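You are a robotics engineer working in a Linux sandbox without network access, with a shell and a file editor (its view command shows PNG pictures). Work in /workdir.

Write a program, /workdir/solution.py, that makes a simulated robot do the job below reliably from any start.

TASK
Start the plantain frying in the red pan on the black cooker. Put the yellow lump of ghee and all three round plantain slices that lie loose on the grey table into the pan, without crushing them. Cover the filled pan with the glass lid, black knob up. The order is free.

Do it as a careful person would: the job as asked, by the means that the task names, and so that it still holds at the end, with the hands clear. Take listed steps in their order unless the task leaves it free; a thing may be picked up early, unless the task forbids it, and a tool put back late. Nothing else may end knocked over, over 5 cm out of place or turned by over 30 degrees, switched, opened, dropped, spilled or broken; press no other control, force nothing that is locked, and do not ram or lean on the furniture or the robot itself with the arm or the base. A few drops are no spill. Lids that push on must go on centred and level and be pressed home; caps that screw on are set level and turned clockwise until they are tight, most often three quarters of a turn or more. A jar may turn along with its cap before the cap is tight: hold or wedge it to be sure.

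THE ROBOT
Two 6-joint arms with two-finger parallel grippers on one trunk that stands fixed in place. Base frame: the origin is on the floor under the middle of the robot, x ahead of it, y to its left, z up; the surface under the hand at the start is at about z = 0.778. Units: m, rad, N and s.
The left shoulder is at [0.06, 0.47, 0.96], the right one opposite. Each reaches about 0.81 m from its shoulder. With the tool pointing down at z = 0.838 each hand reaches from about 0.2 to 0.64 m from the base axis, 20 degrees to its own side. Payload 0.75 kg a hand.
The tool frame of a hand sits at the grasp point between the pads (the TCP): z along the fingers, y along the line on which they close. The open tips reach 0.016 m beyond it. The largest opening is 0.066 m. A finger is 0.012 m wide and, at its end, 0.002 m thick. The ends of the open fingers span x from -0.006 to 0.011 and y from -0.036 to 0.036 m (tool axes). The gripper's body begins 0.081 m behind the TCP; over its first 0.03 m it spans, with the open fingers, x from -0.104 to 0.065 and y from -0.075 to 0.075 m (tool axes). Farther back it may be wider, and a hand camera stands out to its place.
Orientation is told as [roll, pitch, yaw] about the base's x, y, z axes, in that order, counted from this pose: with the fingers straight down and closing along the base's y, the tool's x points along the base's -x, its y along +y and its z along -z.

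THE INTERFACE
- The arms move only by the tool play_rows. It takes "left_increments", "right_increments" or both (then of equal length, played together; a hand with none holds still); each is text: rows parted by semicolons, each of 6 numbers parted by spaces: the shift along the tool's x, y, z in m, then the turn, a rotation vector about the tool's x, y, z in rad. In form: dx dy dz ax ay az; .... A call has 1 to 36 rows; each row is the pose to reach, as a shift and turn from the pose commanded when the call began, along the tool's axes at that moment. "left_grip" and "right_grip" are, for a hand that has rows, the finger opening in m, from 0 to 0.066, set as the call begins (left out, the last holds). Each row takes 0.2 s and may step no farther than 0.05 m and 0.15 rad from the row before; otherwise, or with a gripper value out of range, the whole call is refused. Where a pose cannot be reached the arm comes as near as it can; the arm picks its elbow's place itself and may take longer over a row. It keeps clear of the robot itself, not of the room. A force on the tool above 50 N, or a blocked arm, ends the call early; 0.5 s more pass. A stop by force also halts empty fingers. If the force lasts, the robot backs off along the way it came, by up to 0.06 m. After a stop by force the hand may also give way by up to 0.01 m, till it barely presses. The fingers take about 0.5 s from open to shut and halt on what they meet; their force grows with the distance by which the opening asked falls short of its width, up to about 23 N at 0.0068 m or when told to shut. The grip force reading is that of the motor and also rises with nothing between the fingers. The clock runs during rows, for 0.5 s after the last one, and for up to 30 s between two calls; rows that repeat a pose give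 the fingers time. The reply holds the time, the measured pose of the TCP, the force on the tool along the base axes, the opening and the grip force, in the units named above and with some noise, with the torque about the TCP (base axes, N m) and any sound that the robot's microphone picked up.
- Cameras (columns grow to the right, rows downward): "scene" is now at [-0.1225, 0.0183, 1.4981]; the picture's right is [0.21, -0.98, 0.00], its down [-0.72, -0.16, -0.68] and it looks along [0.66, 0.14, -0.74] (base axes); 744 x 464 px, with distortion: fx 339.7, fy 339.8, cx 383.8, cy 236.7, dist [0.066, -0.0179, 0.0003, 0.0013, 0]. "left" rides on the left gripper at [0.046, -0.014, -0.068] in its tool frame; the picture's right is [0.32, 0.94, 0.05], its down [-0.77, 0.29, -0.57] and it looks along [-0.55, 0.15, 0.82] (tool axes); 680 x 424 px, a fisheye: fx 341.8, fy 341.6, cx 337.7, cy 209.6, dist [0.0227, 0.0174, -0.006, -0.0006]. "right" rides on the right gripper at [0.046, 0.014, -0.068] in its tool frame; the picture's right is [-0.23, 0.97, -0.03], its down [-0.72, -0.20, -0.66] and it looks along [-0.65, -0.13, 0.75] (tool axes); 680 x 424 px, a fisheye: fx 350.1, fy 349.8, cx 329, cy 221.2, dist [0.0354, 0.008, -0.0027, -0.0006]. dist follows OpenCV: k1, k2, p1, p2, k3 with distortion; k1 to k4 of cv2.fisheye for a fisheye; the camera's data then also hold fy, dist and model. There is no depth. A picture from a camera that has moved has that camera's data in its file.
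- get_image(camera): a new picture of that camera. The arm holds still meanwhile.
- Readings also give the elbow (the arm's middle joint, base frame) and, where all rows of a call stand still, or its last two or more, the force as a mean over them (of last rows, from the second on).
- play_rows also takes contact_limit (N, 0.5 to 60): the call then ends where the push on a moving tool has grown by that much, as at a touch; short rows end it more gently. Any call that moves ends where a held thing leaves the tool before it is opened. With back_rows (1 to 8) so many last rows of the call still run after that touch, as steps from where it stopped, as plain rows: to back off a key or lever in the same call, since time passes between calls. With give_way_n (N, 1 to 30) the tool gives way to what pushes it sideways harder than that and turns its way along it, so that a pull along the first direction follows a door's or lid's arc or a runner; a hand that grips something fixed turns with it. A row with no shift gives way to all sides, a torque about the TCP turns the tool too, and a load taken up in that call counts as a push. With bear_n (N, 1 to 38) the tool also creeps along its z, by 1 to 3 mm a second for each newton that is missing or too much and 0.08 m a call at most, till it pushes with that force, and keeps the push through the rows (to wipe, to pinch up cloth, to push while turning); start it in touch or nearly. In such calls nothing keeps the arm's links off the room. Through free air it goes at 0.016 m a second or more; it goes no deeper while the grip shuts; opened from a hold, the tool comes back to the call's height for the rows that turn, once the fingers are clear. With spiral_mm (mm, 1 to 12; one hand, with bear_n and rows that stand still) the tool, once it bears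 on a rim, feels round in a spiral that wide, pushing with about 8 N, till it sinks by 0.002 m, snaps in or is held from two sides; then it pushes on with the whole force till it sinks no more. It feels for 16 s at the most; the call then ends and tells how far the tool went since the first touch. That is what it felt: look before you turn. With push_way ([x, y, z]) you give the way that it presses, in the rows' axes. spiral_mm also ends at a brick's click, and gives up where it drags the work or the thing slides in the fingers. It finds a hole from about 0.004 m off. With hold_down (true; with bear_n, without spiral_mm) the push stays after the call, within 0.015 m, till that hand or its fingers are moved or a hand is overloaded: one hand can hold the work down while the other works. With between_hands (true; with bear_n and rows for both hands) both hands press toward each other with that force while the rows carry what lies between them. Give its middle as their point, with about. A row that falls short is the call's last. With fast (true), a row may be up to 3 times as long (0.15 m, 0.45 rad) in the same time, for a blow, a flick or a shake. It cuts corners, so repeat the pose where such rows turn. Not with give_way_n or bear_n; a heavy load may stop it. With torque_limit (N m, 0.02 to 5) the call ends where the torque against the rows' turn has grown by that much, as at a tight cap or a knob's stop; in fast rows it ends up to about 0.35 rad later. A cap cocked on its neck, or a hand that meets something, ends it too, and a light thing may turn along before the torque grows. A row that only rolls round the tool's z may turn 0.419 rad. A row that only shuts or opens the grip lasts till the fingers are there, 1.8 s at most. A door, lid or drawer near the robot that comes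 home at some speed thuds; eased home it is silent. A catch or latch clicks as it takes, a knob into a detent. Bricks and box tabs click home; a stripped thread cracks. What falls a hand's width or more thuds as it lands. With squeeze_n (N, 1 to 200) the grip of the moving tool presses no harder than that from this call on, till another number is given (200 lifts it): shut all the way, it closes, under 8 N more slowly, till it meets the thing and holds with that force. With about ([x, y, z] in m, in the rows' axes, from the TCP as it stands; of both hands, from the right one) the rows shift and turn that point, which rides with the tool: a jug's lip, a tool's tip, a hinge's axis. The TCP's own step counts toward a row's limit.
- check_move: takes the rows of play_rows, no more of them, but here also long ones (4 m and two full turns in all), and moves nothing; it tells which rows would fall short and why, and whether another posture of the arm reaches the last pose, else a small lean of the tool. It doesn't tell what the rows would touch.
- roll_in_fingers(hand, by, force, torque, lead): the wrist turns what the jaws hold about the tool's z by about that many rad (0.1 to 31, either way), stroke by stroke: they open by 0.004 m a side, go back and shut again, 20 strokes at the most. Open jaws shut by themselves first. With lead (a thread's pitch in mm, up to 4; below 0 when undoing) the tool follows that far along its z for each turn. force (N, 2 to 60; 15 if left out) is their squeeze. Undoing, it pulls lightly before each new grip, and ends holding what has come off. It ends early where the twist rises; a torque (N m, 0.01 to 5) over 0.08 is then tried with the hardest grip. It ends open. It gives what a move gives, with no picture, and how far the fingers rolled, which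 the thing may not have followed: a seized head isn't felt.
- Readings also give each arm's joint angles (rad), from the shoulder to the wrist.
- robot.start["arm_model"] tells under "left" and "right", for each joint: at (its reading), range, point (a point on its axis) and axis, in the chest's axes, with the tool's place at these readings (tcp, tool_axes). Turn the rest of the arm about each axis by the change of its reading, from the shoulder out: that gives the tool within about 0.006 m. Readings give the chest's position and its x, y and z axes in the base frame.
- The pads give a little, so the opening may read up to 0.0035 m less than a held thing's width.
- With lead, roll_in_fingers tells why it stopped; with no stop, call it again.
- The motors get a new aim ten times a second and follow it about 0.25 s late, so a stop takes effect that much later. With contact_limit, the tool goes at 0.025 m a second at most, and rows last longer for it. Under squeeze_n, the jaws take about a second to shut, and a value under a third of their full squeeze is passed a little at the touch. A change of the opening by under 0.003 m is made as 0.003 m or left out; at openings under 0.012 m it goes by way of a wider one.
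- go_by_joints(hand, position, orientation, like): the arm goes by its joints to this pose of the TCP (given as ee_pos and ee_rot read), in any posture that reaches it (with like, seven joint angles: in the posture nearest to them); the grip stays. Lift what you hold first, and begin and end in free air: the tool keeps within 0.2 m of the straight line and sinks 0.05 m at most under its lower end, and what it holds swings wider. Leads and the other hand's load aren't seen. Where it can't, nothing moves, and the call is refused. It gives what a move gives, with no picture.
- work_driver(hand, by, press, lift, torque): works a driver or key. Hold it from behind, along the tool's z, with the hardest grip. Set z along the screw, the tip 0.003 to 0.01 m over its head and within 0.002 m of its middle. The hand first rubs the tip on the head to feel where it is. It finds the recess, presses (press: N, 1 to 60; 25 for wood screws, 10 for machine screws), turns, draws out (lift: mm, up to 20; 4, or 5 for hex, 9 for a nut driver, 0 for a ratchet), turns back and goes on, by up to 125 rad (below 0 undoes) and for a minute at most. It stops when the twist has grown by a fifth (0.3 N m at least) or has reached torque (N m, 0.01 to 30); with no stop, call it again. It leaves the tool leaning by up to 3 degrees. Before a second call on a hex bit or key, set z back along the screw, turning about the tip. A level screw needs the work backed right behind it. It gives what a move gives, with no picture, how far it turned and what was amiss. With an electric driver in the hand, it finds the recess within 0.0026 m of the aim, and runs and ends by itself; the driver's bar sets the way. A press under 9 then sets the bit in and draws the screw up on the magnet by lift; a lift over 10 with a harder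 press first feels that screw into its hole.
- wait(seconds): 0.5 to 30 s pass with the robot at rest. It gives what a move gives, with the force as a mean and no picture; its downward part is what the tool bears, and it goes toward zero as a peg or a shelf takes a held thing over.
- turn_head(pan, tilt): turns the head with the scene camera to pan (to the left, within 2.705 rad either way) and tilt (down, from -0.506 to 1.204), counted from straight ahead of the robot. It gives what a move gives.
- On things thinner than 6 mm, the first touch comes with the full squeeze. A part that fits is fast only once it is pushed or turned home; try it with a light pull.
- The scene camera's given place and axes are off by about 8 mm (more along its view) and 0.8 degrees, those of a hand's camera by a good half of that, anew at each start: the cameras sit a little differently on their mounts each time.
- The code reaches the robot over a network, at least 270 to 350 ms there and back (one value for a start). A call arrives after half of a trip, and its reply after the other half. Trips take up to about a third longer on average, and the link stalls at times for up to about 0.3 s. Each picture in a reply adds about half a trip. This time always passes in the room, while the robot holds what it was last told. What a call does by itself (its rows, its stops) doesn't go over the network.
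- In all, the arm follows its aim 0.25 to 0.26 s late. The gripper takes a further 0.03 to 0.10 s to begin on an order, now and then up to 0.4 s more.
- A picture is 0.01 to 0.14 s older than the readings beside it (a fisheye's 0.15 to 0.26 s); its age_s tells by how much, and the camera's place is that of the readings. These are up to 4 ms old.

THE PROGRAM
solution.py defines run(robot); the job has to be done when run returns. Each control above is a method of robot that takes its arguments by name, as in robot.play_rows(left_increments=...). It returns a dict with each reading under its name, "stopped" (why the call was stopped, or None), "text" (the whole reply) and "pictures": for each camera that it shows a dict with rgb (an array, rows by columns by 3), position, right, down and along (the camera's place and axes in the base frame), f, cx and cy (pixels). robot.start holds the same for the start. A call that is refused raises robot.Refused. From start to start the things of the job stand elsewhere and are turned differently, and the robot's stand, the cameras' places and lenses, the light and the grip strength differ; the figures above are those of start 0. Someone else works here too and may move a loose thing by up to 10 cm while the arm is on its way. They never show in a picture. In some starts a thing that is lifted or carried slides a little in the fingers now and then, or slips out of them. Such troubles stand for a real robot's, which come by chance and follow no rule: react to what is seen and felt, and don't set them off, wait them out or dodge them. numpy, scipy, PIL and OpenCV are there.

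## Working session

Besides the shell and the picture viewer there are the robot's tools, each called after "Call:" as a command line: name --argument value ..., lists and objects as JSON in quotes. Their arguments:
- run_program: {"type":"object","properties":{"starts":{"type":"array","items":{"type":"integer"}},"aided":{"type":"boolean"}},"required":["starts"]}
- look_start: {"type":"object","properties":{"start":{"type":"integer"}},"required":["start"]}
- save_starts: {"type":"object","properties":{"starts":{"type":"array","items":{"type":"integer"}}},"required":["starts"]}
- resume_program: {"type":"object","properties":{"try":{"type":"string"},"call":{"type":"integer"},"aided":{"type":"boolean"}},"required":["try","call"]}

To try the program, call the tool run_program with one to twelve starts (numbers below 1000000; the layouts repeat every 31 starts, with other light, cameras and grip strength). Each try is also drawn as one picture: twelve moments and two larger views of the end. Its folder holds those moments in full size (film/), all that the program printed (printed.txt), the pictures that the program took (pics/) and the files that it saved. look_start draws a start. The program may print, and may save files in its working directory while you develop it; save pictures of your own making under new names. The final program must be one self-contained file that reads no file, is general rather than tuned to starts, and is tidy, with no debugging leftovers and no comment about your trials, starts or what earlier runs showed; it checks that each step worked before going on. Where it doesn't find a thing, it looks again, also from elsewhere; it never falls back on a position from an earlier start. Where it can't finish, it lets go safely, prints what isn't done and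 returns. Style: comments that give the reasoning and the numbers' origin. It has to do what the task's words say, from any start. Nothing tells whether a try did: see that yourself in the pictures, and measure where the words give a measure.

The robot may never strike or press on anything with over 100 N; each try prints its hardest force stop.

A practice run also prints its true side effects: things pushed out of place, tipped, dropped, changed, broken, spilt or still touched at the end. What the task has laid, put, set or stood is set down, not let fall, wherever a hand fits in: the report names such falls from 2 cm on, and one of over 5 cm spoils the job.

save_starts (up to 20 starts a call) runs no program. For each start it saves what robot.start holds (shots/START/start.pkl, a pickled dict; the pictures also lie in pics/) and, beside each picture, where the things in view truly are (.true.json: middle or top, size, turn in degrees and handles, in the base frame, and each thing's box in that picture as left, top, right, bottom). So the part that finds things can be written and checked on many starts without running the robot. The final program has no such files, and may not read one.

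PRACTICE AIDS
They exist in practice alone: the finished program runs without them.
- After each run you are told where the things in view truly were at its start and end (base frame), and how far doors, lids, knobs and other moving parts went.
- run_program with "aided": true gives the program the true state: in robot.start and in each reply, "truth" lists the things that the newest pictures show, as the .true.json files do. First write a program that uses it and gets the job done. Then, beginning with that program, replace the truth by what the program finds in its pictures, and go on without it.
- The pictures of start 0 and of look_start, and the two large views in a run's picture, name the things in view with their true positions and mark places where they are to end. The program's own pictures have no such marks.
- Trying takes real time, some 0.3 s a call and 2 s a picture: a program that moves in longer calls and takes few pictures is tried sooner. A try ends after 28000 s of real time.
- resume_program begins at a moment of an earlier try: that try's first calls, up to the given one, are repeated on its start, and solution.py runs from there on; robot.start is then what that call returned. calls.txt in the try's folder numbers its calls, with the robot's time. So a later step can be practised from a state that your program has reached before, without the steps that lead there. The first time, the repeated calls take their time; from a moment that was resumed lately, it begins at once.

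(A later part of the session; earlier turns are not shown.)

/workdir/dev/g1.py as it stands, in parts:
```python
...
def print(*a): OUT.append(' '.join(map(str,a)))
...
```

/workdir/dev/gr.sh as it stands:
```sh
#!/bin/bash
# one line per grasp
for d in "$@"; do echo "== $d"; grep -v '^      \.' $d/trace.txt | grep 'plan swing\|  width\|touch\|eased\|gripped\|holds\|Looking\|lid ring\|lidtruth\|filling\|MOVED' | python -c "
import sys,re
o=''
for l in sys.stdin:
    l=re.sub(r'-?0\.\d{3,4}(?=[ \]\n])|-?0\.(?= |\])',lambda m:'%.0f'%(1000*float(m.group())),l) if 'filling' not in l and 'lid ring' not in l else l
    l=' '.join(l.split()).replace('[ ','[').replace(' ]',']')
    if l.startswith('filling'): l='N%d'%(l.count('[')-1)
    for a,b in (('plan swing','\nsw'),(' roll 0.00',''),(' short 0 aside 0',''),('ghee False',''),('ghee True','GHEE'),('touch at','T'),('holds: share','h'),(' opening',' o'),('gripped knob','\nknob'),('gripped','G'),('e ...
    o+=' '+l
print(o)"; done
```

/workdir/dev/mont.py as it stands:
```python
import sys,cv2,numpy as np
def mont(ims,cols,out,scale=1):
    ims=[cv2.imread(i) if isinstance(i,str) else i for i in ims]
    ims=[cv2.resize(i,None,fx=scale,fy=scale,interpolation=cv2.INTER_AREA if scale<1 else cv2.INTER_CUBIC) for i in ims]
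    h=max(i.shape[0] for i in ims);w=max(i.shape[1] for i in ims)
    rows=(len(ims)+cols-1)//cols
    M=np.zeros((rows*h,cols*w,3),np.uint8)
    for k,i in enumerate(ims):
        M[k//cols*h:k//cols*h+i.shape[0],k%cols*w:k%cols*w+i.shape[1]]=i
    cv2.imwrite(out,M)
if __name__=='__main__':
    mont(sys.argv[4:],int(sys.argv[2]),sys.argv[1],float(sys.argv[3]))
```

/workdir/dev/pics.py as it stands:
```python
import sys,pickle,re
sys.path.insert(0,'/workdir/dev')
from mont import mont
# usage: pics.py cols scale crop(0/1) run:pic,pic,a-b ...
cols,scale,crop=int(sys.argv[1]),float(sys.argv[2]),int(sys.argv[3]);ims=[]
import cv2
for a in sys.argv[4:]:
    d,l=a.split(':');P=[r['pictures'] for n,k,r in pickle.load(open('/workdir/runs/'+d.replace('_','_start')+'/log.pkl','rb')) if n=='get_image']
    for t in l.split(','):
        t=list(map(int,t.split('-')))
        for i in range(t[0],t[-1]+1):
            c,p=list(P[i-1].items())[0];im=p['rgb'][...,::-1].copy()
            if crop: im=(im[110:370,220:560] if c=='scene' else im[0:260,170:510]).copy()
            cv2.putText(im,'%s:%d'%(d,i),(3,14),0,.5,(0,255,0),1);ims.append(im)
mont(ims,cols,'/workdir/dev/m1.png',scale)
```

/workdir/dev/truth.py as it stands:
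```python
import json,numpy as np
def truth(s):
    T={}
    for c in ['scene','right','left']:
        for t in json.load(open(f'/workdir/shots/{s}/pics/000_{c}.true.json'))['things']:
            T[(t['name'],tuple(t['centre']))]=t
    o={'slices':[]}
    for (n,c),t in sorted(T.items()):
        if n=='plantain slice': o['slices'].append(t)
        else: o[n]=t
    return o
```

```bash
cd /workdir && dev/gr.sh runs/017_start{45,47} | cut -c1-260 | head -40; grep '^tips' runs/017_start*/trace.txt | awk -F: '{k=$1 substr($2,1,10); a[k]=$0} END{for(k in a) print a[k]}' | sort | cut -c15-200
```

```text
== runs/017_start45
 N0 
sw -0.00 lean 0.70 w 40 w 40  T [2 1 -2] b 5.1 E [1 2 0] b -0.3 h 1.00 o 66 G [3 1 1] o 34 b -0.1 h 1.00 o 34 h 1.00 o 34 N1 
sw 0.24 lean 0.77 w 39 w 40  T [1 1 0] b 4.9 E [1 1 1] b 0.4 h 0.98 o 66 G [3 3 4] o 35 b 0.4 Looking again: the right arm halted: stopped in row 3 (right hand): the held thing left the tool; the commanded pose is now the measured one. h 1.00 o 32 h 0.71 o 32 
sw -0.00 lean 0.91 roll 0.14 short 7 aside 0 w 36 w 36  T [2 -0 0] b 5.2 E [2 0 1] b 0.5 h 0.92 o 66 G [3 0 3] o 31 b 0.1 h 0.82 o 31 h 0.69 o 31 N3 
sw 0.60 lean 0.88 roll -0.14 short 14 aside -8 w 43 w 43 GHEE Looking again: the fingertips don't find the table. Looking again: the right arm halted: stopped in row 7 (right hand): the force on the tool passed its limit at 50 N (the readings are from after th
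== runs/017_start47
 N0 
sw -0.00 lean 0.60 w 40 w 41  T [-1 -0 0] b 4.5 E [1 1 0] b -2.0 h 1.00 o 66 G [1 1 0] o 34 b -0.3 h 1.00 o 34 h 1.00 o 34 N1 
sw 0.12 lean 0.74 w 40 w 42  T [2 2 1] b 7.0 E [4 2 1] b -0.5 h 1.00 o 66 G [5 2 2] o 35 b 0.3 Looking again: the right arm halted: stopped in row 2 (right hand): the held thing left the tool; the commanded pose is now the measured one. h 1.00 o 34 h 0.98 o 34
sw -0.00 lean 0.88 roll 0.21 short 11 aside 0 w 38 w 38  T [-0 0 1] b 5.4 E [0 0 0] b 0.7 h 0.86 o 66 G [-0 -1 -2] o 30 b -0.6 N2 
sw -0.00 lean 0.88 roll 0.21 short 11 aside 0 w 39 w 38  T [-1 0 1] b 4.6 E [1 -0 3] b -1.2 h 0.86 o 66 G [2 -1 3] o 30 b -0.8 N2 
sw -0.00 lean 0.88 roll 0.21 short 11 aside 0 w 39 w 38  T [1 2 1] b 5.6 E [1 2 1] b 0.7 h 0.84 o 66 G [2 2 3] o 30 b -0.4 N2 
sw -0.00 lean 0.91 roll 0.21 short 11 aside 0 w 39 w 38  T [2 3 1] b 5.4 E [2 4 1] b -1.2 h 0.78 o 66 G [2 3 -0] o 28 b -1.0 N2 
sw -0.00 lean 0.91 roll 0.21 short 14 aside 0 w 39 w 37  T [2 1 1] b 6.1 E [2 1 1] b -0.2 h 0.82 o 66 G [3 2 3] o 29 b 0.7 N2 
sw -0.00 lean 0.91 roll 0.21 short 14 aside -4 w 39 w 37  T [0 0 1] b 5.2 E [2 -1 2] b 0.1 h 0.88 o 66 G [2 0 3] o 27 b -0.7 N2 
sw -0.00 lean 0.95 roll 0.21 short 21 aside -12 w 38 w 36  T [1 0 1] b 4.7 E [2 1 1] b -0.4 h 0.82 o 66 G [1 1 -2] o 20 b -1.8 N2 
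sw 0.54 lean 0.84 roll -0.14 short 18 aside -8 w 42 w 42 GHEE T [4 -2 7] b 5.2 T [1 -1 6] b 5.7 E [1 -1 4] b 0.6 h 0.41 o 66 Looking again: a piece of food is not between the fingers. N2 
sw -0.00 lean 0.98 roll 0.21 short 21 aside -8 w 38 w 36  T [-0 1 0] b 4.7 E [0 2 2] b -1.5 h 0.92 o 66 G [0 1 -0] o 21 b -1.1 N2 Looking again: the right hand can't be pointed at [0.67 0.05 0.78]. N2 Looking again: the right hand can't be pointed at [0.67 0.0
knob [-1 1 -1] 40 b 2.1 R [-0.0025 -0.0018 0.] = [-3 -2 77] tilt 2 foot 86 lid touch [2 2 -4] b 3.8 R [-0.0002 0.0013 0.] = [2 1 46] tilt 0 foot 62 R [-0.0002 0.0012 0.] = [2 1 46] tilt 0 foot 62 R [0.0001 0.0012 0.] = [2 1 46] tilt 0 foot 62
10/trace.txt:tips left {1: [[451, 195], [450, 195], [451, 195], [451, 195]], -1: [[198, 142], [199, 142], [199, 142]]} [ 2.2539 -0.6979 -4.4945  3.556  -4.4991  1.3486]
10/trace.txt:tips right {1: [[471, 125], [472, 125], [471, 125]], -1: [[233, 174], [233, 174], [233, 174], [233, 174], [232, 174], [231, 174], [231, 174]]} [-3.5573  0.1232  6.5832 -7.84
11/trace.txt:tips left {1: [[448, 179], [448, 179], [448, 179], [448, 179], [448, 179]], -1: [[226, 103], [227, 103], [227, 103]]} [ 0.3378  0.9787 -8.9606  2.7604 -3.585  -5.5649]
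11/trace.txt:tips right {1: [[465, 147], [465, 147], [465, 147]], -1: [[217, 182], [221, 181], [221, 181], [217, 182]]} [ 0.9776 -1.9701  0.7758 -2.127   1.9583  0.8258]
12/trace.txt:tips left {1: [[458, 165], [458, 165], [459, 166]], -1: [[229, 135], [229, 135], [229, 135]]} [-1.8184 -1.1842  8.9871  5.1311  0.3059 -6.9118]
12/trace.txt:tips right {1: [[452, 101], [452, 101], [452, 101]], -1: [[201, 172], [201, 172], [201, 172], [201, 172], [201, 172], [201, 172], [201, 172], [201, 172]]} [-0.9042 -0.1309  
17/trace.txt:tips left {1: [[479, 175], [479, 175], [479, 175], [479, 175]], -1: [[223, 112]]} [-0.3988 -0.038  -0.7305 -1.4563 -1.3541 -2.7211]
17/trace.txt:tips right {1: [[464, 96], [466, 95], [467, 95]], -1: [[201, 138], [202, 138], [202, 138], [202, 138]]} [ 1.106   0.7594 -0.826   0.3781  3.2109 -1.0476]
34/trace.txt:tips left {1: [[445, 161], [445, 161], [444, 161], [444, 161]], -1: []} [-0.121   1.2068  2.5518 -1.7681 -1.8187 -0.8692]
34/trace.txt:tips right {1: [[445, 148], [445, 148], [445, 148]], -1: [[228, 195], [228, 195], [228, 195], [228, 195]]} [  2.3703   0.3563   0.4853   7.1375   4.0949 -11.3315]
45/trace.txt:tips left {1: [[422, 217]], -1: [[202, 188]]} [ 0.9592 -0.001  -1.2005  4.7209 -1.626  -2.6986]
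45/trace.txt:tips right {1: [[399, 97], [399, 97], [399, 97]], -1: [[155, 180], [155, 180], [155, 180], [158, 179]]} [1.4443 0.1913 5.93   5.2296 1.6445 2.0145]
47/trace.txt:tips left {1: [[448, 173], [448, 173], [447, 173], [447, 173]], -1: [[196, 128], [196, 128]]} [ 0.618   0.9117  0.0272 -2.4353 -2.0282 -0.1444]
47/trace.txt:tips right {1: [[461, 138], [461, 138], [462, 138]], -1: [[232, 205], [231, 205], [231, 205], [232, 205]]} [-2.2256 -2.6996  1.779  -1.4053 -4.0408 -2.2175]
54/trace.txt:tips left {1: [[441, 205], [438, 204], [439, 204], [439, 204]], -1: [[220, 131], [220, 131]]} [-0.8601  0.4305 -4.7721 -1.6132  1.8777 -7.0085]
54/trace.txt:tips right {1: [[477, 144], [477, 144], [477, 144]], -1: [[203, 190], [204, 190], [204, 190], [203, 190], [203, 190], [203, 190], [206, 190], [206, 190]]} [-4.3363  4.5852  
59/trace.txt:tips left {1: [[502, 189], [502, 189], [502, 189], [502, 189]], -1: [[237, 117], [241, 118], [237, 117]]} [ 0.3342 -1.4659 -2.499  -5.7445 -7.5223  4.2514]
59/trace.txt:tips right {1: [[462, 141], [462, 141], [462, 141]], -1: [[241, 216], [242, 215], [242, 215], [242, 215]]} [-0.0733 -1.0551  6.3594  1.5543  2.0427  0.2788]
9/trace.txt:tips left {1: [[484, 201], [485, 201], [485, 201], [485, 201]], -1: [[279, 172], [279, 172], [278, 172]]} [  0.1201   0.6152  -4.7729   4.5791  -6.705  -12.2465]
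9/trace.txt:tips right {1: [[457, 110], [457, 110], [457, 110]], -1: [[230, 187], [230, 187], [230, 187], [230, 187]]} [ 1.1081  0.5913  1.8903  5.7524  6.677  -2.8668]
```

```bash
cd /workdir && grep -n 'ghee True' runs/017_start45/trace.txt; n=$(grep -n 'ghee True' runs/017_start45/trace.txt | head -1 | cut -d: -f1); sed -n "$((n-10)),$((n+30))p" runs/017_start45/trace.txt | cut -c1-230
```

```text
196:  width 0.0428 ghee True
  rim right 68 [-0.0008 -0.0006  0.    ] 0.1176
  filling [[0.038, 0.025], [-0.023, 0.034], [0.019, -0.043]]
  easiest cost 9.49 room 0.0065
  plan swing 0.60 lean 0.88 roll -0.14 short 0.014 aside -0.008 width 0.043
      . 186.1 r 1 cmd [ 0.4465 -0.0875  1.0647] err [-3.2  0.7  4.7] [-0.3 -1.  -0.3] b 1.7 w 0.0658 0.1 q [0.799, 0.572, 0.0, 0.71, -0.042, 1.648, 0.017] None
      . 189.0 r 10 cmd [ 0.6865 -0.217   1.0252] err [-2.9  0.5  8.1] [-0.2 -0.7 -0.3] b 2.4 w 0.0658 0.2 q [0.227, 0.803, 0.0, 0.646, 0.644, 1.087, -1.047] None
      . 191.2 r 7 cmd [ 0.6838 -0.2176  0.8373] err [ 0.5  1.5 13.5] [ 0.5 -1.4  0.2] b 3.1 w 0.0658 0.0 q [0.223, 0.944, 0.0, 0.998, 0.935, 0.744, -1.518] None
  [pic 29 call 125 right]
  food shift [ 0.8295 -0.0698  0.883 ] matched 1 of 1
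  report hover table 1.8 corner [-7.   0.8  1.5] pan [-6.4  0.5  4.1] [-3.7 -0.6 -0.1]
  width 0.0428 ghee True
      . 193.5 r 4 cmd [ 0.7085 -0.1772  0.8403] err [ 1.7 -3.2  9.1] [ 0.  -0.9 -0.4] b 3.0 w 0.0658 0.1 q [0.276, 1.117, 0.0, 0.656, 0.778, 0.805, -1.272] None
      . 194.8 r 2 cmd [ 0.7067 -0.1739  0.811 ] err [ 1.6 -3.6  8.9] [-0.2 -0.5 -0.1] b 3.5 w 0.0658 0.0 q [0.281, 1.171, 0.0, 0.644, 0.803, 0.785, -1.311] None
      . 195.9 r 1 cmd [ 0.7066 -0.1736  0.7992] err [ 4.5 -4.  17.3] [ 0.3 -0.7 -0.6] b 5.4 w 0.0655 0.1 q [0.279, 1.187, 0.0, 0.63, 0.815, 0.775, -1.319] None
Looking again: the fingertips don't find the table.
      . 198.6 r 7 cmd [ 0.7207 -0.1695  0.8894] err [-10.4  -6.  -64.6] [-3.5  3.6  1.3] b 0.1 w 0.0658 0.0 q [0.284, 1.162, 0.0, 0.651, 0.805, 0.766, -1.368] stopped in row 7 (right hand): the force on the tool passed its limit a
Looking again: the right arm halted: stopped in row 7 (right hand): the force on the tool passed its limit at 50 N (the readings are from after the stop); the commanded pose is now the measured one.
      . 200.4 r 7 cmd [ 0.7212 -0.1723  0.9147] err [-12.3  -4.  -90.3] [-2.2  7.1  0.2] b -0.1 w 0.0658 0.2 q [0.284, 1.155, 0.0, 0.663, 0.806, 0.766, -1.375] stopped in row 5 (right hand): the force on the tool passed its limit 
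Looking again: the right arm halted: stopped in row 5 (right hand): the force on the tool passed its limit at 50 N (the readings are from after the stop); the commanded pose is now the measured one.
      . 202.3 r 7 cmd [ 0.7199 -0.1731  0.9143] err [-12.2  -3.3 -89.9] [-2.   6.8  0.1] b 0.9 w 0.0655 0.1 q [0.284, 1.148, 0.0, 0.682, 0.819, 0.759, -1.391] stopped in row 6 (right hand): the force on the tool passed its limit a
Looking again: the right arm halted: stopped in row 6 (right hand): the force on the tool passed its limit at 50 N (the readings are from after the stop); the commanded pose is now the measured one.
      . 204.2 r 7 cmd [ 0.7187 -0.1732  0.9143] err [-11.9  -3.3 -89.9] [-2.3  6.8  0.1] b -0.4 w 0.0658 0.1 q [0.284, 1.143, 0.0, 0.691, 0.817, 0.757, -1.398] stopped in row 6 (right hand): the force on the tool passed its limit 
Looking again: the right arm halted: stopped in row 6 (right hand): the force on the tool passed its limit at 50 N (the readings are from after the stop); the commanded pose is now the measured one.
      . 206.6 r 7 cmd [ 0.7178 -0.1733  0.9144] err [-12.4  -3.3 -89.6] [-2.8  6.3  0.9] b -0.1 w 0.0658 0.1 q [0.286, 1.133, 0.0, 0.707, 0.819, 0.754, -1.422] stopped in row 7 (right hand): the force on the tool passed its limit 
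Looking again: the right arm halted: stopped in row 7 (right hand): the force on the tool passed its limit at 50 N (the readings are from after the stop); the commanded pose is now the measured one.
      . 208.6 r 7 cmd [ 0.7164 -0.1734  0.9148] err [-11.2  -3.6 -89.8] [-2.1  6.8 -0. ] b 0.0 w 0.0658 0.2 q [0.286, 1.131, 0.0, 0.71, 0.819, 0.752, -1.426] stopped in row 6 (right hand): the force on the tool passed its limit at
Looking again: the right arm halted: stopped in row 6 (right hand): the force on the tool passed its limit at 50 N (the readings are from after the stop); the commanded pose is now the measured one.
      . 210.5 r 7 cmd [ 0.7162 -0.1738  0.915 ] err [-12.1  -3.6 -90.1] [-2.1  7.1  0. ] b 0.0 w 0.0658 0.1 q [0.284, 1.124, 0.0, 0.724, 0.822, 0.747, -1.433] stopped in row 6 (right hand): the force on the tool passed its limit a
Looking again: the right arm halted: stopped in row 6 (right hand): the force on the tool passed its limit at 50 N (the readings are from after the stop); the commanded pose is now the measured one.
      . 212.6 r 7 cmd [ 0.7151 -0.1742  0.9149] err [-12.5  -3.7 -89.5] [-2.6  6.3  0.5] b 0.0 w 0.0658 0.0 q [0.284, 1.114, 0.0, 0.744, 0.827, 0.742, -1.457] stopped in row 6 (right hand): the force on the tool passed its limit a
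Looking again: the right arm halted: stopped in row 6 (right hand): the force on the tool passed its limit at 50 N (the readings are from after the stop); the commanded pose is now the measured one.
      . 214.4 r 7 cmd [ 0.7136 -0.1747  0.9154] err [-12.1  -3.9 -89.8] [-2.1  6.9 -0. ] b 0.1 w 0.0658 0.0 q [0.284, 1.105, 0.0, 0.759, 0.831, 0.737, -1.468] stopped in row 6 (right hand): the force on the tool passed its limit a
Looking again: the right arm halted: stopped in row 6 (right hand): the force on the tool passed its limit at 50 N (the readings are from after the stop); the commanded pose is now the measured one.
      . 216.3 r 7 cmd [ 0.7125 -0.1754  0.9156] err [-11.6  -4.3 -89.8] [-2.2  6.8  0.2] b -0.2 w 0.0658 0.0 q [0.284, 1.098, 0.0, 0.773, 0.838, 0.731, -1.48] stopped in row 6 (right hand): the force on the tool passed its limit a
Crash Traceback (most recent call last):
  File "solution.py", line 1547, in run
    try: _run(_Robot(robot))
         ~~~~^^^^^^^^^^^^^^^
  File "solution.py", line 1507, in run
    Job(robot).do()
    ~~~~~~~~~~~~~^^
```

View /workdir/runs/017_start45/film.png

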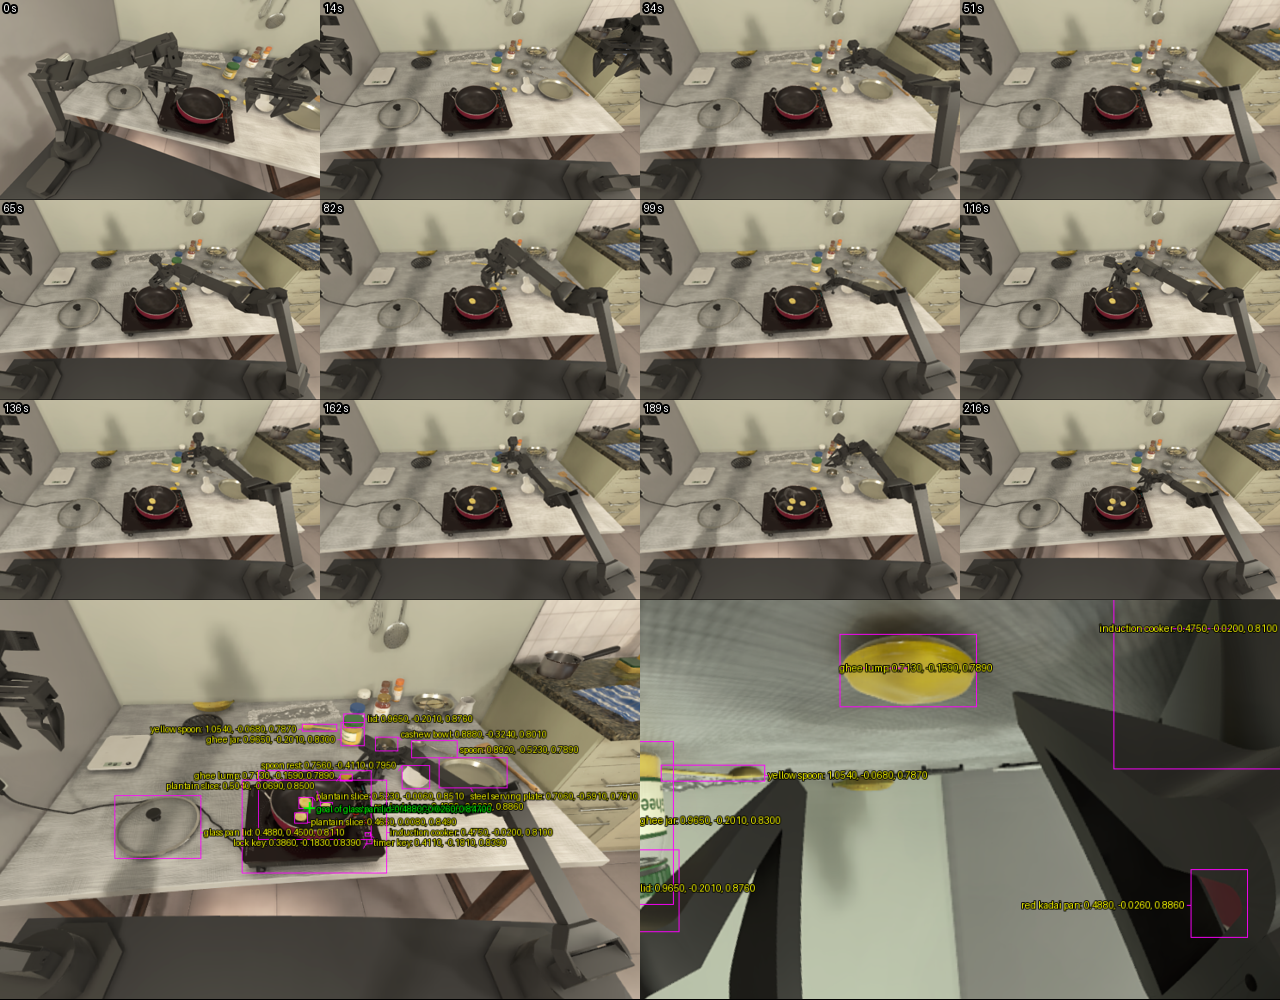

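```bash
cd /workdir && ls runs/017_start45/film; python - <<'E'
import pickle,numpy as np
np.set_printoptions(precision=3,suppress=True,linewidth=200)
L=pickle.load(open('runs/017_start45/log.pkl','rb'))
for i,(n,k,r) in enumerate(L):
    if i>=123 and n!='get_image': print(i,r['right_ee_pos'],r['right_ee_rot'],r['right_force'],r['right_ft_torque'],r['right_elbow'],r['text'][-120:].replace('\n',' ') if 'sound' in r['text'] else '')
print(L[129][2]['text'])
E
```

```text
00_0s.png
01_14s.png
02_34s.png
03_51s.png
04_65s.png
05_82s.png
06_99s.png
07_116s.png
08_136s.png
09_162s.png
10_189s.png
11_216s.png
123 [0.6836, -0.2165, 1.0333] [-0.175, -0.857, 1.229] [-32.1, -5.7, -7.5] [-0.01, -0.31, -0.24] [0.3099, -0.4121, 1.126] 
124 [0.6843, -0.2161, 0.8508] [-0.187, -0.861, 1.258] [5.0, 0.7, 5.7] [-0.04, 0.26, 0.33] [0.3311, -0.408, 1.0879] 
126 [0.7102, -0.1804, 0.8494] [-0.187, -0.859, 1.243] [-32.5, -9.6, 4.0] [0.15, -0.25, -0.23] [0.345, -0.389, 1.0379] 
127 [0.7083, -0.1775, 0.8199] [-0.176, -0.853, 1.245] [-28.4, -8.3, 6.4] [-0.12, 0.27, 0.29] [0.3481, -0.387, 1.022] 
128 [0.7111, -0.1776, 0.8165] [-0.185, -0.864, 1.243] [-26.4, -9.3, 9.9] [-0.08, 0.62, 0.47] [0.3489, -0.3869, 1.0171] 
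129 [0.7103, -0.1755, 0.8248] [-0.262, -0.849, 1.337] [-33.4, -8.0, 0.7] [0.18, -0.65, -0.41] [0.3471, -0.3859, 1.025] 
130 [0.7089, -0.1763, 0.8244] [-0.258, -0.845, 1.337] [-32.0, -8.2, 0.3] [0.17, -0.67, -0.37] [0.3468, -0.3861, 1.027] 
131 [0.7077, -0.1764, 0.8244] [-0.262, -0.847, 1.342] [-22.8, -6.1, 1.9] [0.09, -0.4, -0.25] [0.3459, -0.387, 1.029] 
132 [0.7068, -0.1765, 0.8244] [-0.269, -0.843, 1.349] [-31.1, -6.7, -0.2] [0.18, -0.6, -0.44] [0.346, -0.3861, 1.0301] 
133 [0.7054, -0.1766, 0.8248] [-0.288, -0.834, 1.379] [-31.3, -7.0, 0.2] [0.14, -0.65, -0.39] [0.3449, -0.386, 1.033] 
134 [0.7052, -0.177, 0.825] [-0.292, -0.833, 1.382] [-33.0, -7.4, 0.4] [0.12, -0.63, -0.4] [0.3451, -0.3858, 1.0338] 
135 [0.7041, -0.1774, 0.8249] [-0.29, -0.832, 1.381] [-31.4, -7.1, 0.4] [0.18, -0.62, -0.44] [0.3439, -0.387, 1.0359] 
136 [0.7026, -0.1779, 0.8254] [-0.309, -0.825, 1.405] [-30.1, -7.2, 0.3] [0.14, -0.62, -0.39] [0.3439, -0.3871, 1.0389] 
137 [0.7015, -0.1786, 0.8256] [-0.313, -0.824, 1.408] [-30.2, -6.5, 0.5] [0.13, -0.59, -0.35] [0.3429, -0.3869, 1.0411] 
138 [0.7009, -0.1797, 0.8258] [-0.318, -0.822, 1.415] [-26.6, -5.9, -0.1] [0.12, -0.59, -0.41] [0.342, -0.3882, 1.044] 
clock: 198.6
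left_ee_pos: [0.3122, 0.442, 1.2117]
left_ee_rot: [0.0, -0.082, -0.002]
left_force: [2.5, -0.1, 2.7]
left_ft_torque: [-0.05, 0.3, -0.05]
left_gripper_width: 0.0661
left_grasp_force: 0.1
left_joint angles: [0.119, -0.278, 0.0, 1.34, -0.01, 1.997, 0.112]
left_elbow: [0.0349, 0.4728, 1.265]
right_ee_pos: [0.7103, -0.1755, 0.8248]
right_ee_rot: [-0.262, -0.849, 1.337]
right_force: [-33.4, -8.0, 0.7]
right_ft_torque: [0.18, -0.65, -0.41]
right_gripper_width: 0.0658
right_grasp_force: 0.0
right_joint angles: [0.284, 1.162, 0.0, 0.651, 0.805, 0.766, -1.368]
right_elbow: [0.3471, -0.3859, 1.025]
right joints allow a turn about the tool's z of: [4.363, -1.571]
chest position: [0.0002, -0.0001, 0.96]
chest axes: [[1.0, 0.0, -0.0002], [0.0, 1.0, 0.0], [0.0002, 0.0, 1.0]]
head pan, tilt: [0.0, 0.798]
stops so far: 1, the hardest at 50 N
stopped in row 7 (right hand): the force on the tool passed its limit at 50 N (the readings are from after the stop); the commanded pose is now the measured one
```

```bash
cd /workdir && n=$(grep -n 'plan swing' runs/017_start47/trace.txt | sed -n 3p | cut -d: -f1); sed -n "$((n-1)),$((n+34))p" runs/017_start47/trace.txt | cut -c1-200; grep 'drawn\|report survey' runs/017_start47/trace.txt
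```

```text
  easiest cost 4.75 room 0.0135
  plan swing -0.00 lean 0.88 roll 0.21 short 0.011 aside 0.000 width 0.038
      . 131.3 r 1 cmd [ 0.3902 -0.0451  1.0545] err [-2.2  0.7 -1.2] [-0.7 -0.6 -0.4] b 0.4 w 0.066 0.1 q [0.904, 0.552, 0.0, 0.801, 0.026, 1.606, -0.059] None
      . 134.4 r 11 cmd [ 0.6663 -0.1385  1.0171] err [-4.5 -0.4  5.1] [-0.1 -0.4  0.2] b 3.1 w 0.066 0.0 q [0.497, 0.686, 0.0, 0.89, 0.031, 0.71, 0.161] None
      . 136.7 r 7 cmd [ 0.6667 -0.142   0.8324] err [ 1.5  0.7 13. ] [ 0.2 -1.1  0. ] b 2.7 w 0.066 0.1 q [0.494, 0.878, 0.0, 1.147, 0.023, 0.248, 0.169] None
  [pic 22 call 92 right]
  food shift [ 0.1446 -1.1953 -0.6512] matched 1 of 2
  report hover table 4.0 corner [ 4.9 -8.3  3.6] pan [ 7.2 -6.5  5.6] [ 9.6 -7.2  1.8] [  8.4 -10.4   4.9]
  width 0.0380 ghee False
      . 138.8 r 4 cmd [ 0.7063 -0.1198  0.8332] err [ 0.1 -1.1  6.9] [-0.  -0.4 -0.4] b 2.3 w 0.066 0.0 q [0.492, 1.087, 0.0, 0.738, 0.019, 0.461, 0.175] None
      . 140.1 r 2 cmd [ 0.7058 -0.1186  0.8051] err [ 1.1 -2.6  5.9] [-0.5 -0.1 -0.5] b 3.1 w 0.066 0.2 q [0.492, 1.143, 0.0, 0.723, 0.014, 0.424, 0.176] None
      . 141.2 r 1 cmd [ 0.7049 -0.1173  0.7945] err [ 2.1 -2.2  6.4] [-0.3 -0.  -0.2] b 2.6 w 0.066 0.0 q [0.494, 1.166, 0.0, 0.714, 0.03, 0.407, 0.159] None
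      . 142.2 r 1 cmd [ 0.704  -0.1179  0.79  ] err [ 4.2 -0.9 11.8] [ 0.2 -0.9 -0.3] b 2.9 w 0.066 0.0 q [0.494, 1.168, 0.0, 0.716, 0.028, 0.393, 0.162] None
      . 143.2 r 1 cmd [ 0.7019 -0.1192  0.785 ] err [ 5.  -0.3 13.2] [ 0.2 -1.4 -0.4] b 1.8 w 0.066 0.1 q [0.494, 1.171, 0.0, 0.716, 0.021, 0.4, 0.168] None
      . 144.2 r 1 cmd [ 0.7011 -0.1198  0.782 ] err [ 4.2 -0.4 12.6] [-0.1 -1.2 -0.3] b 2.4 w 0.066 0.0 q [0.496, 1.175, 0.0, 0.716, 0.016, 0.407, 0.171] None
      . 145.2 r 1 cmd [ 0.7011 -0.1198  0.779 ] err [ 4.3 -0.3 15.5] [-0.1 -1.2 -0.2] b 3.9 w 0.066 0.1 q [0.496, 1.176, 0.0, 0.714, 0.016, 0.407, 0.169] None
      . 146.3 r 1 cmd [ 0.7011 -0.1198  0.776 ] err [ 4.5 -0.2 18.4] [-0.1 -1.1 -0.2] b 5.4 w 0.066 0.2 q [0.496, 1.176, 0.0, 0.71, 0.016, 0.408, 0.169] None
  touch at [-0.0004  0.0001  0.001 ] b 5.4
      . 147.6 r 2 cmd [ 0.7052 -0.1176  0.7961] err [ 1.  -1.8 -1.6] [-0.5  0.1 -0.2] b 0.7 w 0.066 0.0 q [0.494, 1.178, 0.0, 0.712, 0.023, 0.401, 0.166] None
  eased [0.0001 0.0004 0.0001] b 0.7
  [pic 23 call 102 right]
  holds: share 0.86 opening 0.0660
      . 151.3 r 1 cmd [ 0.7052 -0.1176  0.7961] err [ 0.7 -3.2 -3.7] [-0.7  0.1 -0.3] b -0.6 w 0.0299 0.1 q [0.494, 1.176, 0.0, 0.719, 0.019, 0.394, 0.168] None
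  gripped [-0.0002 -0.001  -0.002 ] opening 0.0299 b -0.6
  [pic 24 call 104 right]
      . 154.9 r 12 cmd [ 0.6898 -0.163   0.8177] err [ -4.3  -0.9 -20. ] [-0.8  1.7  0.1] b -4.1 w 0.0299 0.1 q [0.443, 0.998, 0.0, 1.052, 0.161, 0.274, -0.003] None
  drawn [-0.021  -0.043   0.0044] 0.0299
  [pic 25 call 106 right]
      . 156.6 r 1 cmd [ 0.6898 -0.163   0.8177] err [ -3.7  -2.2 -19.1] [-0.8  1.3 -0.3] b -4.4 w 0.066 0.1 q [0.442, 0.993, 0.0, 1.061, 0.145, 0.262, 0.016] None
      . 158.8 r 7 cmd [ 0.7011 -0.1577  0.9086] err [ -3.5  -2.  -22.1] [-0.9  1.7 -0.3] b -4.6 w 0.066 0.1 q [0.442, 0.864, 0.0, 1.072, 0.143, 0.262, 0.016] None
      . 160.6 r 4 cmd [ 0.6974 -0.1575  1.0166] err [  0.9  -1.3 -21.6] [-1.   1.5 -0.5] b -4.5 w 0.066 0.0 q [0.442, 0.777, 0.0, 0.846, 0.07, 0.607, 0.094] None
      . 165.1 r 18 cmd [ 0.3087 -0.4349  1.216 ] err [-3.3  1.1 -2.6] [ 0.5 -0.2 -0.2] b -2.2 w 0.066 0.0 q [0.122, -0.291, 0.0, 1.346, 0.033, 2.005, 0.066] None
  [pic 26 call 112 scene]
  rim scene 118 [0.0001 0.     0.    ] 0.1180
      . 167.9 r 1 cmd [ 0.3087 -0.4349  1.216 ] err [-1. -0. -3.] [ 0.   0.4 -0.4] b 1.3 w 0.066 0.2 q [0.122, -0.279, 0.0, 1.337, 0.026, 2.014, 0.066] None
      . 171.7 r 15 cmd [ 0.3905 -0.0451  1.0548] err [ 0.4 -2.4 -7.9] [-0.8  0.5 -0.2] b 1.5 w 0.066 0.0 q [0.89, 0.555, 0.0, 0.815, 0.044, 1.602, -0.075] None
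  report survey table 1.2 corner [ 5.7 -8.9  1. ] pan [ 8.1 -7.   2.8] [10.5 -7.3 -1.1] [ 9.2 -9.3  1.5] [  9.7 -10.1   1.9] [10.  -9.9  0.3]
  drawn [-0.021  -0.043   0.0044] 0.0299
  report survey table 4.7 corner [ 4.7 -8.3  4.1] pan [ 6.9 -6.7  6.3] [ 9.6 -7.   2.2] [ 8.7 -9.7  5.3]
  drawn [-0.024  -0.0406 -0.0063] 0.0299
  report survey table 5.1 corner [ 4.8 -8.4  4.4] pan [ 6.8 -6.7  6.7] [ 9.3 -7.   2.6] [ 8.3 -9.8  5.6]
  drawn [-0.0249 -0.0382 -0.0059] 0.0296
  report survey table 5.7 corner [ 4.5 -8.2  4.9] pan [ 6.5 -6.6  7.4] [ 9.3 -7.1  3.3] [ 8.5 -9.2  6.2]
  drawn [-0.023  -0.0376 -0.0023] 0.0303
  report survey table 6.2 corner [ 4.5 -8.1  5.3] pan [ 6.3 -6.6  7.9] [ 9.3 -6.4  3.7] [ 8.7 -9.5  6.8]
  drawn [-0.024  -0.0398 -0.0058] 0.0286
  report survey table 6.6 corner [ 4.3 -8.1  5.6] pan [ 6.1 -6.6  8.3] [ 9.  -6.8  4.1] [ 8.1 -9.8  7.2]
  drawn [-0.0239 -0.04   -0.0066] 0.0265
  report survey table 6.7 corner [ 4.3 -8.1  5.7] pan [ 6.1 -6.6  8.4] [ 9.  -6.3  4.1] [ 9.2 -8.8  7.2]
  drawn [-0.0227 -0.0398 -0.0027] 0.0194
  report survey table 6.2 corner [ 4.6 -7.9  5.2] pan [ 6.3 -6.4  7.9] [ 8.5 -6.   3.7] [ 9.5 -7.7  6.8]
  report survey table 5.6 corner [ 4.8 -6.2  4.2] pan [ 6.8 -5.7  6.2] [ 8.1 -6.6  3.1] [ 8.9 -7.7  6. ]
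  drawn [-0.0229 -0.0401 -0.0044] 0.0207
```

```bash
cd /workdir && python dev/pics.py 2 1 0 017_47:22-25
```

```text
(no output)
```

View /workdir/dev/m1.png

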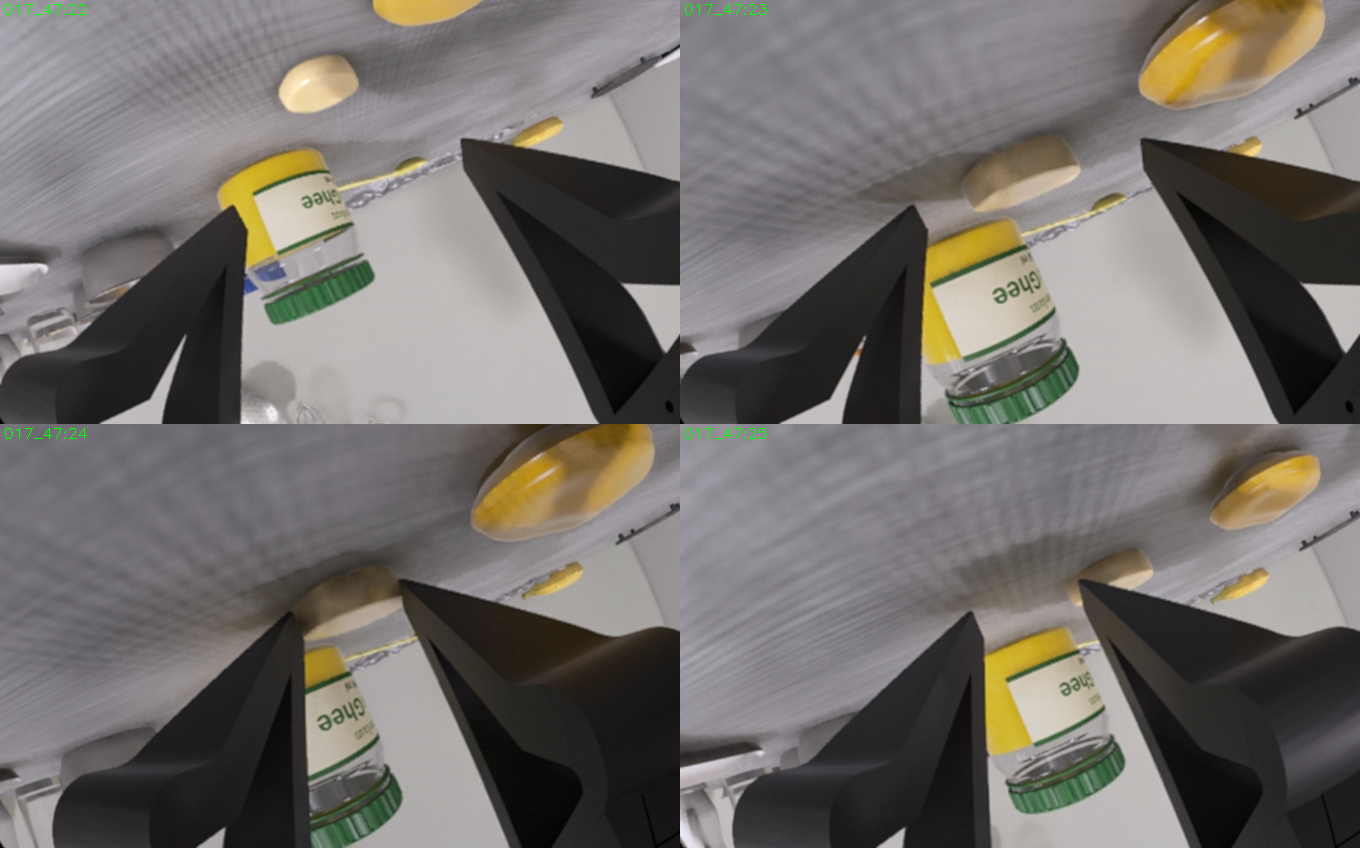

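```bash
cd /workdir; cat dev/g1.py; dev/gr.sh runs/017_start{59,34,11,17} | cut -c1-230; python - <<'E'
import pickle,numpy as np
L=pickle.load(open('runs/017_start45/log.pkl','rb'));m=L[0][2]['arm_model']['right'];print(m['range'],m['point'],m['tcp'])
E
grep -B1 'touch at' runs/017_start45/trace.txt | cut -c1-200
```

```text
import sys,glob,pickle,time,os,types
sys.path.insert(0,'/workdir/dev')
from truth import truth
import builtins
OUT=[]
def print(*a): OUT.append(' '.join(map(str,a)))
exec(''.join(open(f).read() for f in sorted(glob.glob('/workdir/src/*.py'))))
def make(s):
    st=pickle.load(open(f'/workdir/shots/{s}/start.pkl','rb'));job=Job(types.SimpleNamespace(start=st));K=job.map
    T=truth(s);ck=T['induction cooker'];z0=ck['foot_top_z'][0];yaw=np.radians(ck['yaw']);K.value['table'][0]=z0
    K.cooker=K.landmark(np.array(ck['centre'])+.155*heading(yaw)+.1915*heading(yaw-np.pi/2),.06,1,yaw)
    K.pan=K.landmark(T['red kadai pan']['centre'],.125,1,.118)
    for t in sorted(T['slices'],key=lambda t:apart(t['centre'],job.right.shoulder))+[T['ghee lump']]:
        c=np.array(t['centre']);g=t['name']=='ghee lump';q=np.array(t['corners'])-c;u,v=flat(q[0]+q[1])/2,flat(q[1]+q[2])/2;u,v=sorted((u,v),key=np.linalg.norm);u=np.cross(unit(v),UP);o=c+np.cos(ANGLES)[:,None]*unit(u)*(.0205 if g else .0185)+np.sin(ANGLES)[:,None]*unit(v)*(.0255 if g else .0185)
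        f=Food(K.landmark(c,.006,1),types.SimpleNamespace(support='table',outline=o));f.yellows=[.7 if g else .3];K.food.append(f)
    return job,T
if __name__=='__main__':
  for s in list(map(int,sys.argv[1:])) or range(31):
    job,T=make(s);o='%2d'%s
    for i,f in enumerate(list(job.map.food)):
        OUT.clear()
        if i>1 or len(sys.argv)>1:
            t0=time.time()
            try: job.plan_grasp(f);OUT.insert(0,'%.0fs'%(time.time()-t0))
            except Trouble as e: OUT.append(str(e))
            o+=' | r %.3f '%apart(job.map.where(f.landmark),job.right.shoulder)+' '.join(' '.join(OUT).split()).replace('easiest ','').replace('plan ','').split(' width')[0]
        job.map.food.remove(f)
    builtins.print(o.replace(' short 0.000','').replace(' aside 0.000','').replace(' roll 0.00',''))
== runs/017_start59
 N0 
sw -0.00 lean 0.53 w 45 w 40  T [-0 -0 -3] b 4.6 E [-2 0 -1] b -0.7 h 1.00 o 66 G [-2 1 -0] o 35 b 0.4 h 1.00 o 34 h 1.00 o 34 N1 
sw 0.24 lean 0.77 w 40 w 41  T [1 2 -0] b 4.9 E [1 1 -0] b -0.8 h 0.96 o 66 G [1 1 0] o 35 b 0.1 h 0.86 o 35 PAN MOVED h 0.86 o 35 N2 
sw -0.24 lean 0.81 w 37 w 36  T [-0 0 1] b 4.6 E [0 -0 1] b -0.6 h 0.84 o 66 G [2 1 5] o 33 b -0.0 h 0.65 o 33 h 0.55 o 33 N3 
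sw 0.78 lean 0.84 short 14 aside -4 w 43 w 44 GHEE T [1 -2 -0] b 4.8 E [1 -2 -0] b 0.7 h 0.98 o 66 G [2 -2 -0] o 63 b 0.4 G [2 1 1] o 49 b -0.9 G [1 2 1] o 34 b -1.7 N3 
sw 1.02 lean 0.77 short 11 aside 0 w 41 w 40 GHEE T [0 1 -1] b 6.0 E [0 2 0] b 0.3 h 1.00 o 66 G [0 2 0] o 33 b 0.4 Looking again: the right arm halted: stopped in row 1 (right hand): the held thing left the tool; the commanded po
sw 1.02 lean 0.81 roll -0.07 short 7 aside 0 w 39 w 37 GHEE T [-0 0 -1] b 5.2 E [-0 1 -0] b 1.1 h 1.00 o 66 G [-1 1 -0] o 64 b 1.1 G [-1 1 -0] o 64 b -0.2 G [1 2 2] o 53 b -1.8 G [3 2 4] o 33 b -2.9 h 0.78 o 29 h 0.73 o 29 N7 
knob [-0 0 -1] 38 b 1.4 R [0.003 0.0003 0.] = [0 1 82] tilt 3 foot 87 lid touch [1 0 -0] b 3.2 R [0.003 0.0001 0.] = [0 1 53] tilt 3 foot 59 R [-0.0003 0. 0.] = [0 1 53] tilt 3 foot 59 R [0.003 0.0001 0.] = [0 1 52] tilt 3 foot 59
== runs/017_start34
 N0 
sw -0.00 lean 0.42 w 39 w 38  T [-0 0 -1] b 5.8 E [0 2 2] b -1.2 h 0.96 o 66 G [1 1 2] o 34 b 0.0 h 0.98 o 34 h 1.00 o 34 N1 
sw -0.00 lean 0.74 w 39 w 41  T [-0 -1 1] b 4.8 E [2 0 2] b -0.9 h 1.00 o 66 G [3 1 3] o 34 b 0.2 h 0.94 o 34 h 1.00 o 34 N2 
sw -0.00 lean 0.74 roll 0.07 w 36 w 37  T [0 0 1] b 4.6 E [1 0 0] b -1.5 h 0.98 o 66 G [1 -2 -1] o 32 b 0.1 h 0.84 o 32 h 1.00 o 32 N3 
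sw 0.66 lean 0.81 short 4 aside 0 w 41 w 42 GHEE Looking again: the fingertips don't find the table. N3 
sw 0.60 lean 0.81 short 4 aside 0 w 42 w 43 GHEE T [-0 -1 -0] b 5.4 E [0 -1 0] b -1.0 h 1.00 o 66 G [1 -2 0] o 46 b -0.5 G [1 -2 0] o 39 b -0.2 Looking again: the right arm halted: stopped in row 4 (right hand): the held thing lef
knob [0 1 1] 40 b 2.1 R [-0.0011 0.0012 0.] = [-3 0 82] tilt 2 foot 91 lid touch [3 -2 -3] b 4.9 R [0.0014 -0.0034 0.] = [0 -1 0.05] tilt 1 foot 62 R [-0.0019 -0.0035 0.] = [0 -1 0.05] tilt 1 foot 62 R [0.0015 -0.0035 0.] = [0 -1 
== runs/017_start11
 N0 
sw -0.00 lean 0.25 w 38 w 38  T [-0 1 -3] b 4.1 E [-2 1 0] b -1.3 h 1.00 o 66 G [-1 1 1] o 34 b -0.1 h 1.00 o 34 h 1.00 o 34 N1 
sw -0.00 lean 0.49 w 40 w 41  T [-1 -0 1] b 4.5 E [-1 0 0] b -1.1 h 0.96 o 66 G [1 0 1] o 36 b -0.3 h 1.00 o 36 h 1.00 o 36 N2 
sw -0.00 lean 0.56 w 36 w 37  T [-1 -0 1] b 5.8 E [-1 -0 0] b 1.7 h 0.98 o 66 G [-1 0 0] o 31 b -0.2 h 1.00 o 31 h 1.00 o 31 N3 
sw 0.84 lean 0.70 w 41 w 43 GHEE T [-1 2 0] b 4.2 E [-0 2 1] b -0.6 h 1.00 o 66 G [-0 2 0] o 61 b -0.5 G [0 2 0] o 55 b -2.2 G [1 2 2] o 45 b -2.8 G [2 2 2] o 36 b -4.9 h 0.06 o 36 Looking again: the fingers missed a piece of food
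sw 0.90 lean 0.63 w 42 w 41 GHEE T [2 1 0] b 5.6 E [2 2 1] b 0.5 h 1.00 o 66 G [1 2 0] o 64 b 1.5 G [1 2 0] o 63 b -0.2 G [1 2 0] o 63 b -1.6 G [2 2 1] o 51 b -2.8 h 1.00 o 33 h 1.00 o 33 N7 
knob [-1 -0 -3] 39 b 2.5 R [-0.001 -0.0014 0.] = [-2 -1 88] tilt 1 foot 0.1 lid touch [2 0 -5] b 5.0 R [-0.0002 0.0001 0.] = [1 0 46] tilt 0 foot 62 R [-0. 0.0001 0.] = [1 0 46] tilt 0 foot 62 R [0.0003 0.0001 0.] = [1 0 46] tilt 
== runs/017_start17
 N0 
sw -0.00 lean 0.35 w 40 w 40  T [1 0 -2] b 4.7 E [1 1 0] b -0.5 h 1.00 o 66 G [1 1 1] o 34 b -0.1 h 1.00 o 34 h 1.00 o 34 N1 
sw 0.06 lean 0.53 w 39 w 42  T [-0 1 1] b 5.5 E [1 1 1] b -1.5 h 1.00 o 66 G [1 1 1] o 34 b 0.3 Looking again: the right arm halted: stopped in row 6 (right hand): the held thing left the tool; the commanded pose is now the measur
sw -0.00 lean 0.56 w 37 Looking again: a piece of food is no longer where it was. N2 
sw -0.00 lean 0.60 w 37 w 37  T [0 0 1] b 6.1 E [0 0 0] b 1.5 h 0.98 o 66 G [1 0 0] o 32 b -0.1 h 1.00 o 32 h 1.00 o 32 N3 
sw 0.84 lean 0.81 w 42 w 43 GHEE T [2 1 -0] b 6.1 E [3 2 1] b -0.0 h 1.00 o 66 G [4 2 1] o 60 b -0.8 G [3 2 1] o 56 b -1.0 G [4 2 2] o 45 b -2.7 G [4 2 2] o 34 b -4.1 h 1.00 o 34 h 0.98 o 34 N8 
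knob [2 0 -0] 40 b 1.4 R [-0.0008 -0.001 0.] = [0 -1 83] tilt 2 foot 94 lid touch [-0 -1 -8] b 3.3 R [0.0001 0.0002 0.] = [1 0 47] tilt 0 foot 62 R [-0. 0. 0.] = [1 0 46] tilt 0 foot 62 R [0.0002 -0. 0.] = [1 0 46] tilt 0 foot 62
[[-3.05433, 3.05433], [-1.81514, 1.22173], [0.0, 0.0], [0.03491, 3.10669], [-3.05433, 3.05433], [-1.8326, 2.19911], [-3.05433, 3.05433]] [[0.06, -0.47, -0.0481], [0.06, -0.47, 0.0], [0.06, -0.47, 0.0], [0.1137, -0.4069, 0.2944], [0.2402, -0.2581, 0.3375], [0.3035, -0.1837, 0.359], [0.3026, -0.1846, 0.2543]] [0.3019, -0.1854, 0.1593]
      . 45.3 r 1 cmd [ 0.6999 -0.3041  0.8044] err [-2.6 -1.1 -2.5] [-0.2  0.6  0.2] b 5.1 w 0.0658 0.0 q [0.255, 0.874, 0.0, 1.246, -0.026, 0.283, 0.04] None
  touch at [ 0.0016  0.0011 -0.0016] b 5.1
--
      . 94.5 r 1 cmd [ 0.7154 -0.2344  0.8065] err [-2.9 -2.8 -6. ] [-0.2  0.9 -0.1] b 4.9 w 0.0658 0.1 q [0.29, 1.002, 0.0, 1.019, 0.504, 0.394, -0.672] None
  touch at [0.0007 0.0006 0.0004] b 4.9
--
      . 147.9 r 1 cmd [ 0.7518 -0.1929  0.7849] err [ 4.9  0.4 20.4] [ 0.2 -1.2 -0.1] b 5.2 w 0.0661 0.1 q [0.384, 1.206, 0.0, 0.665, -0.049, 0.326, 0.195] None
  touch at [ 0.0016 -0.0002  0.0003] b 5.2
```

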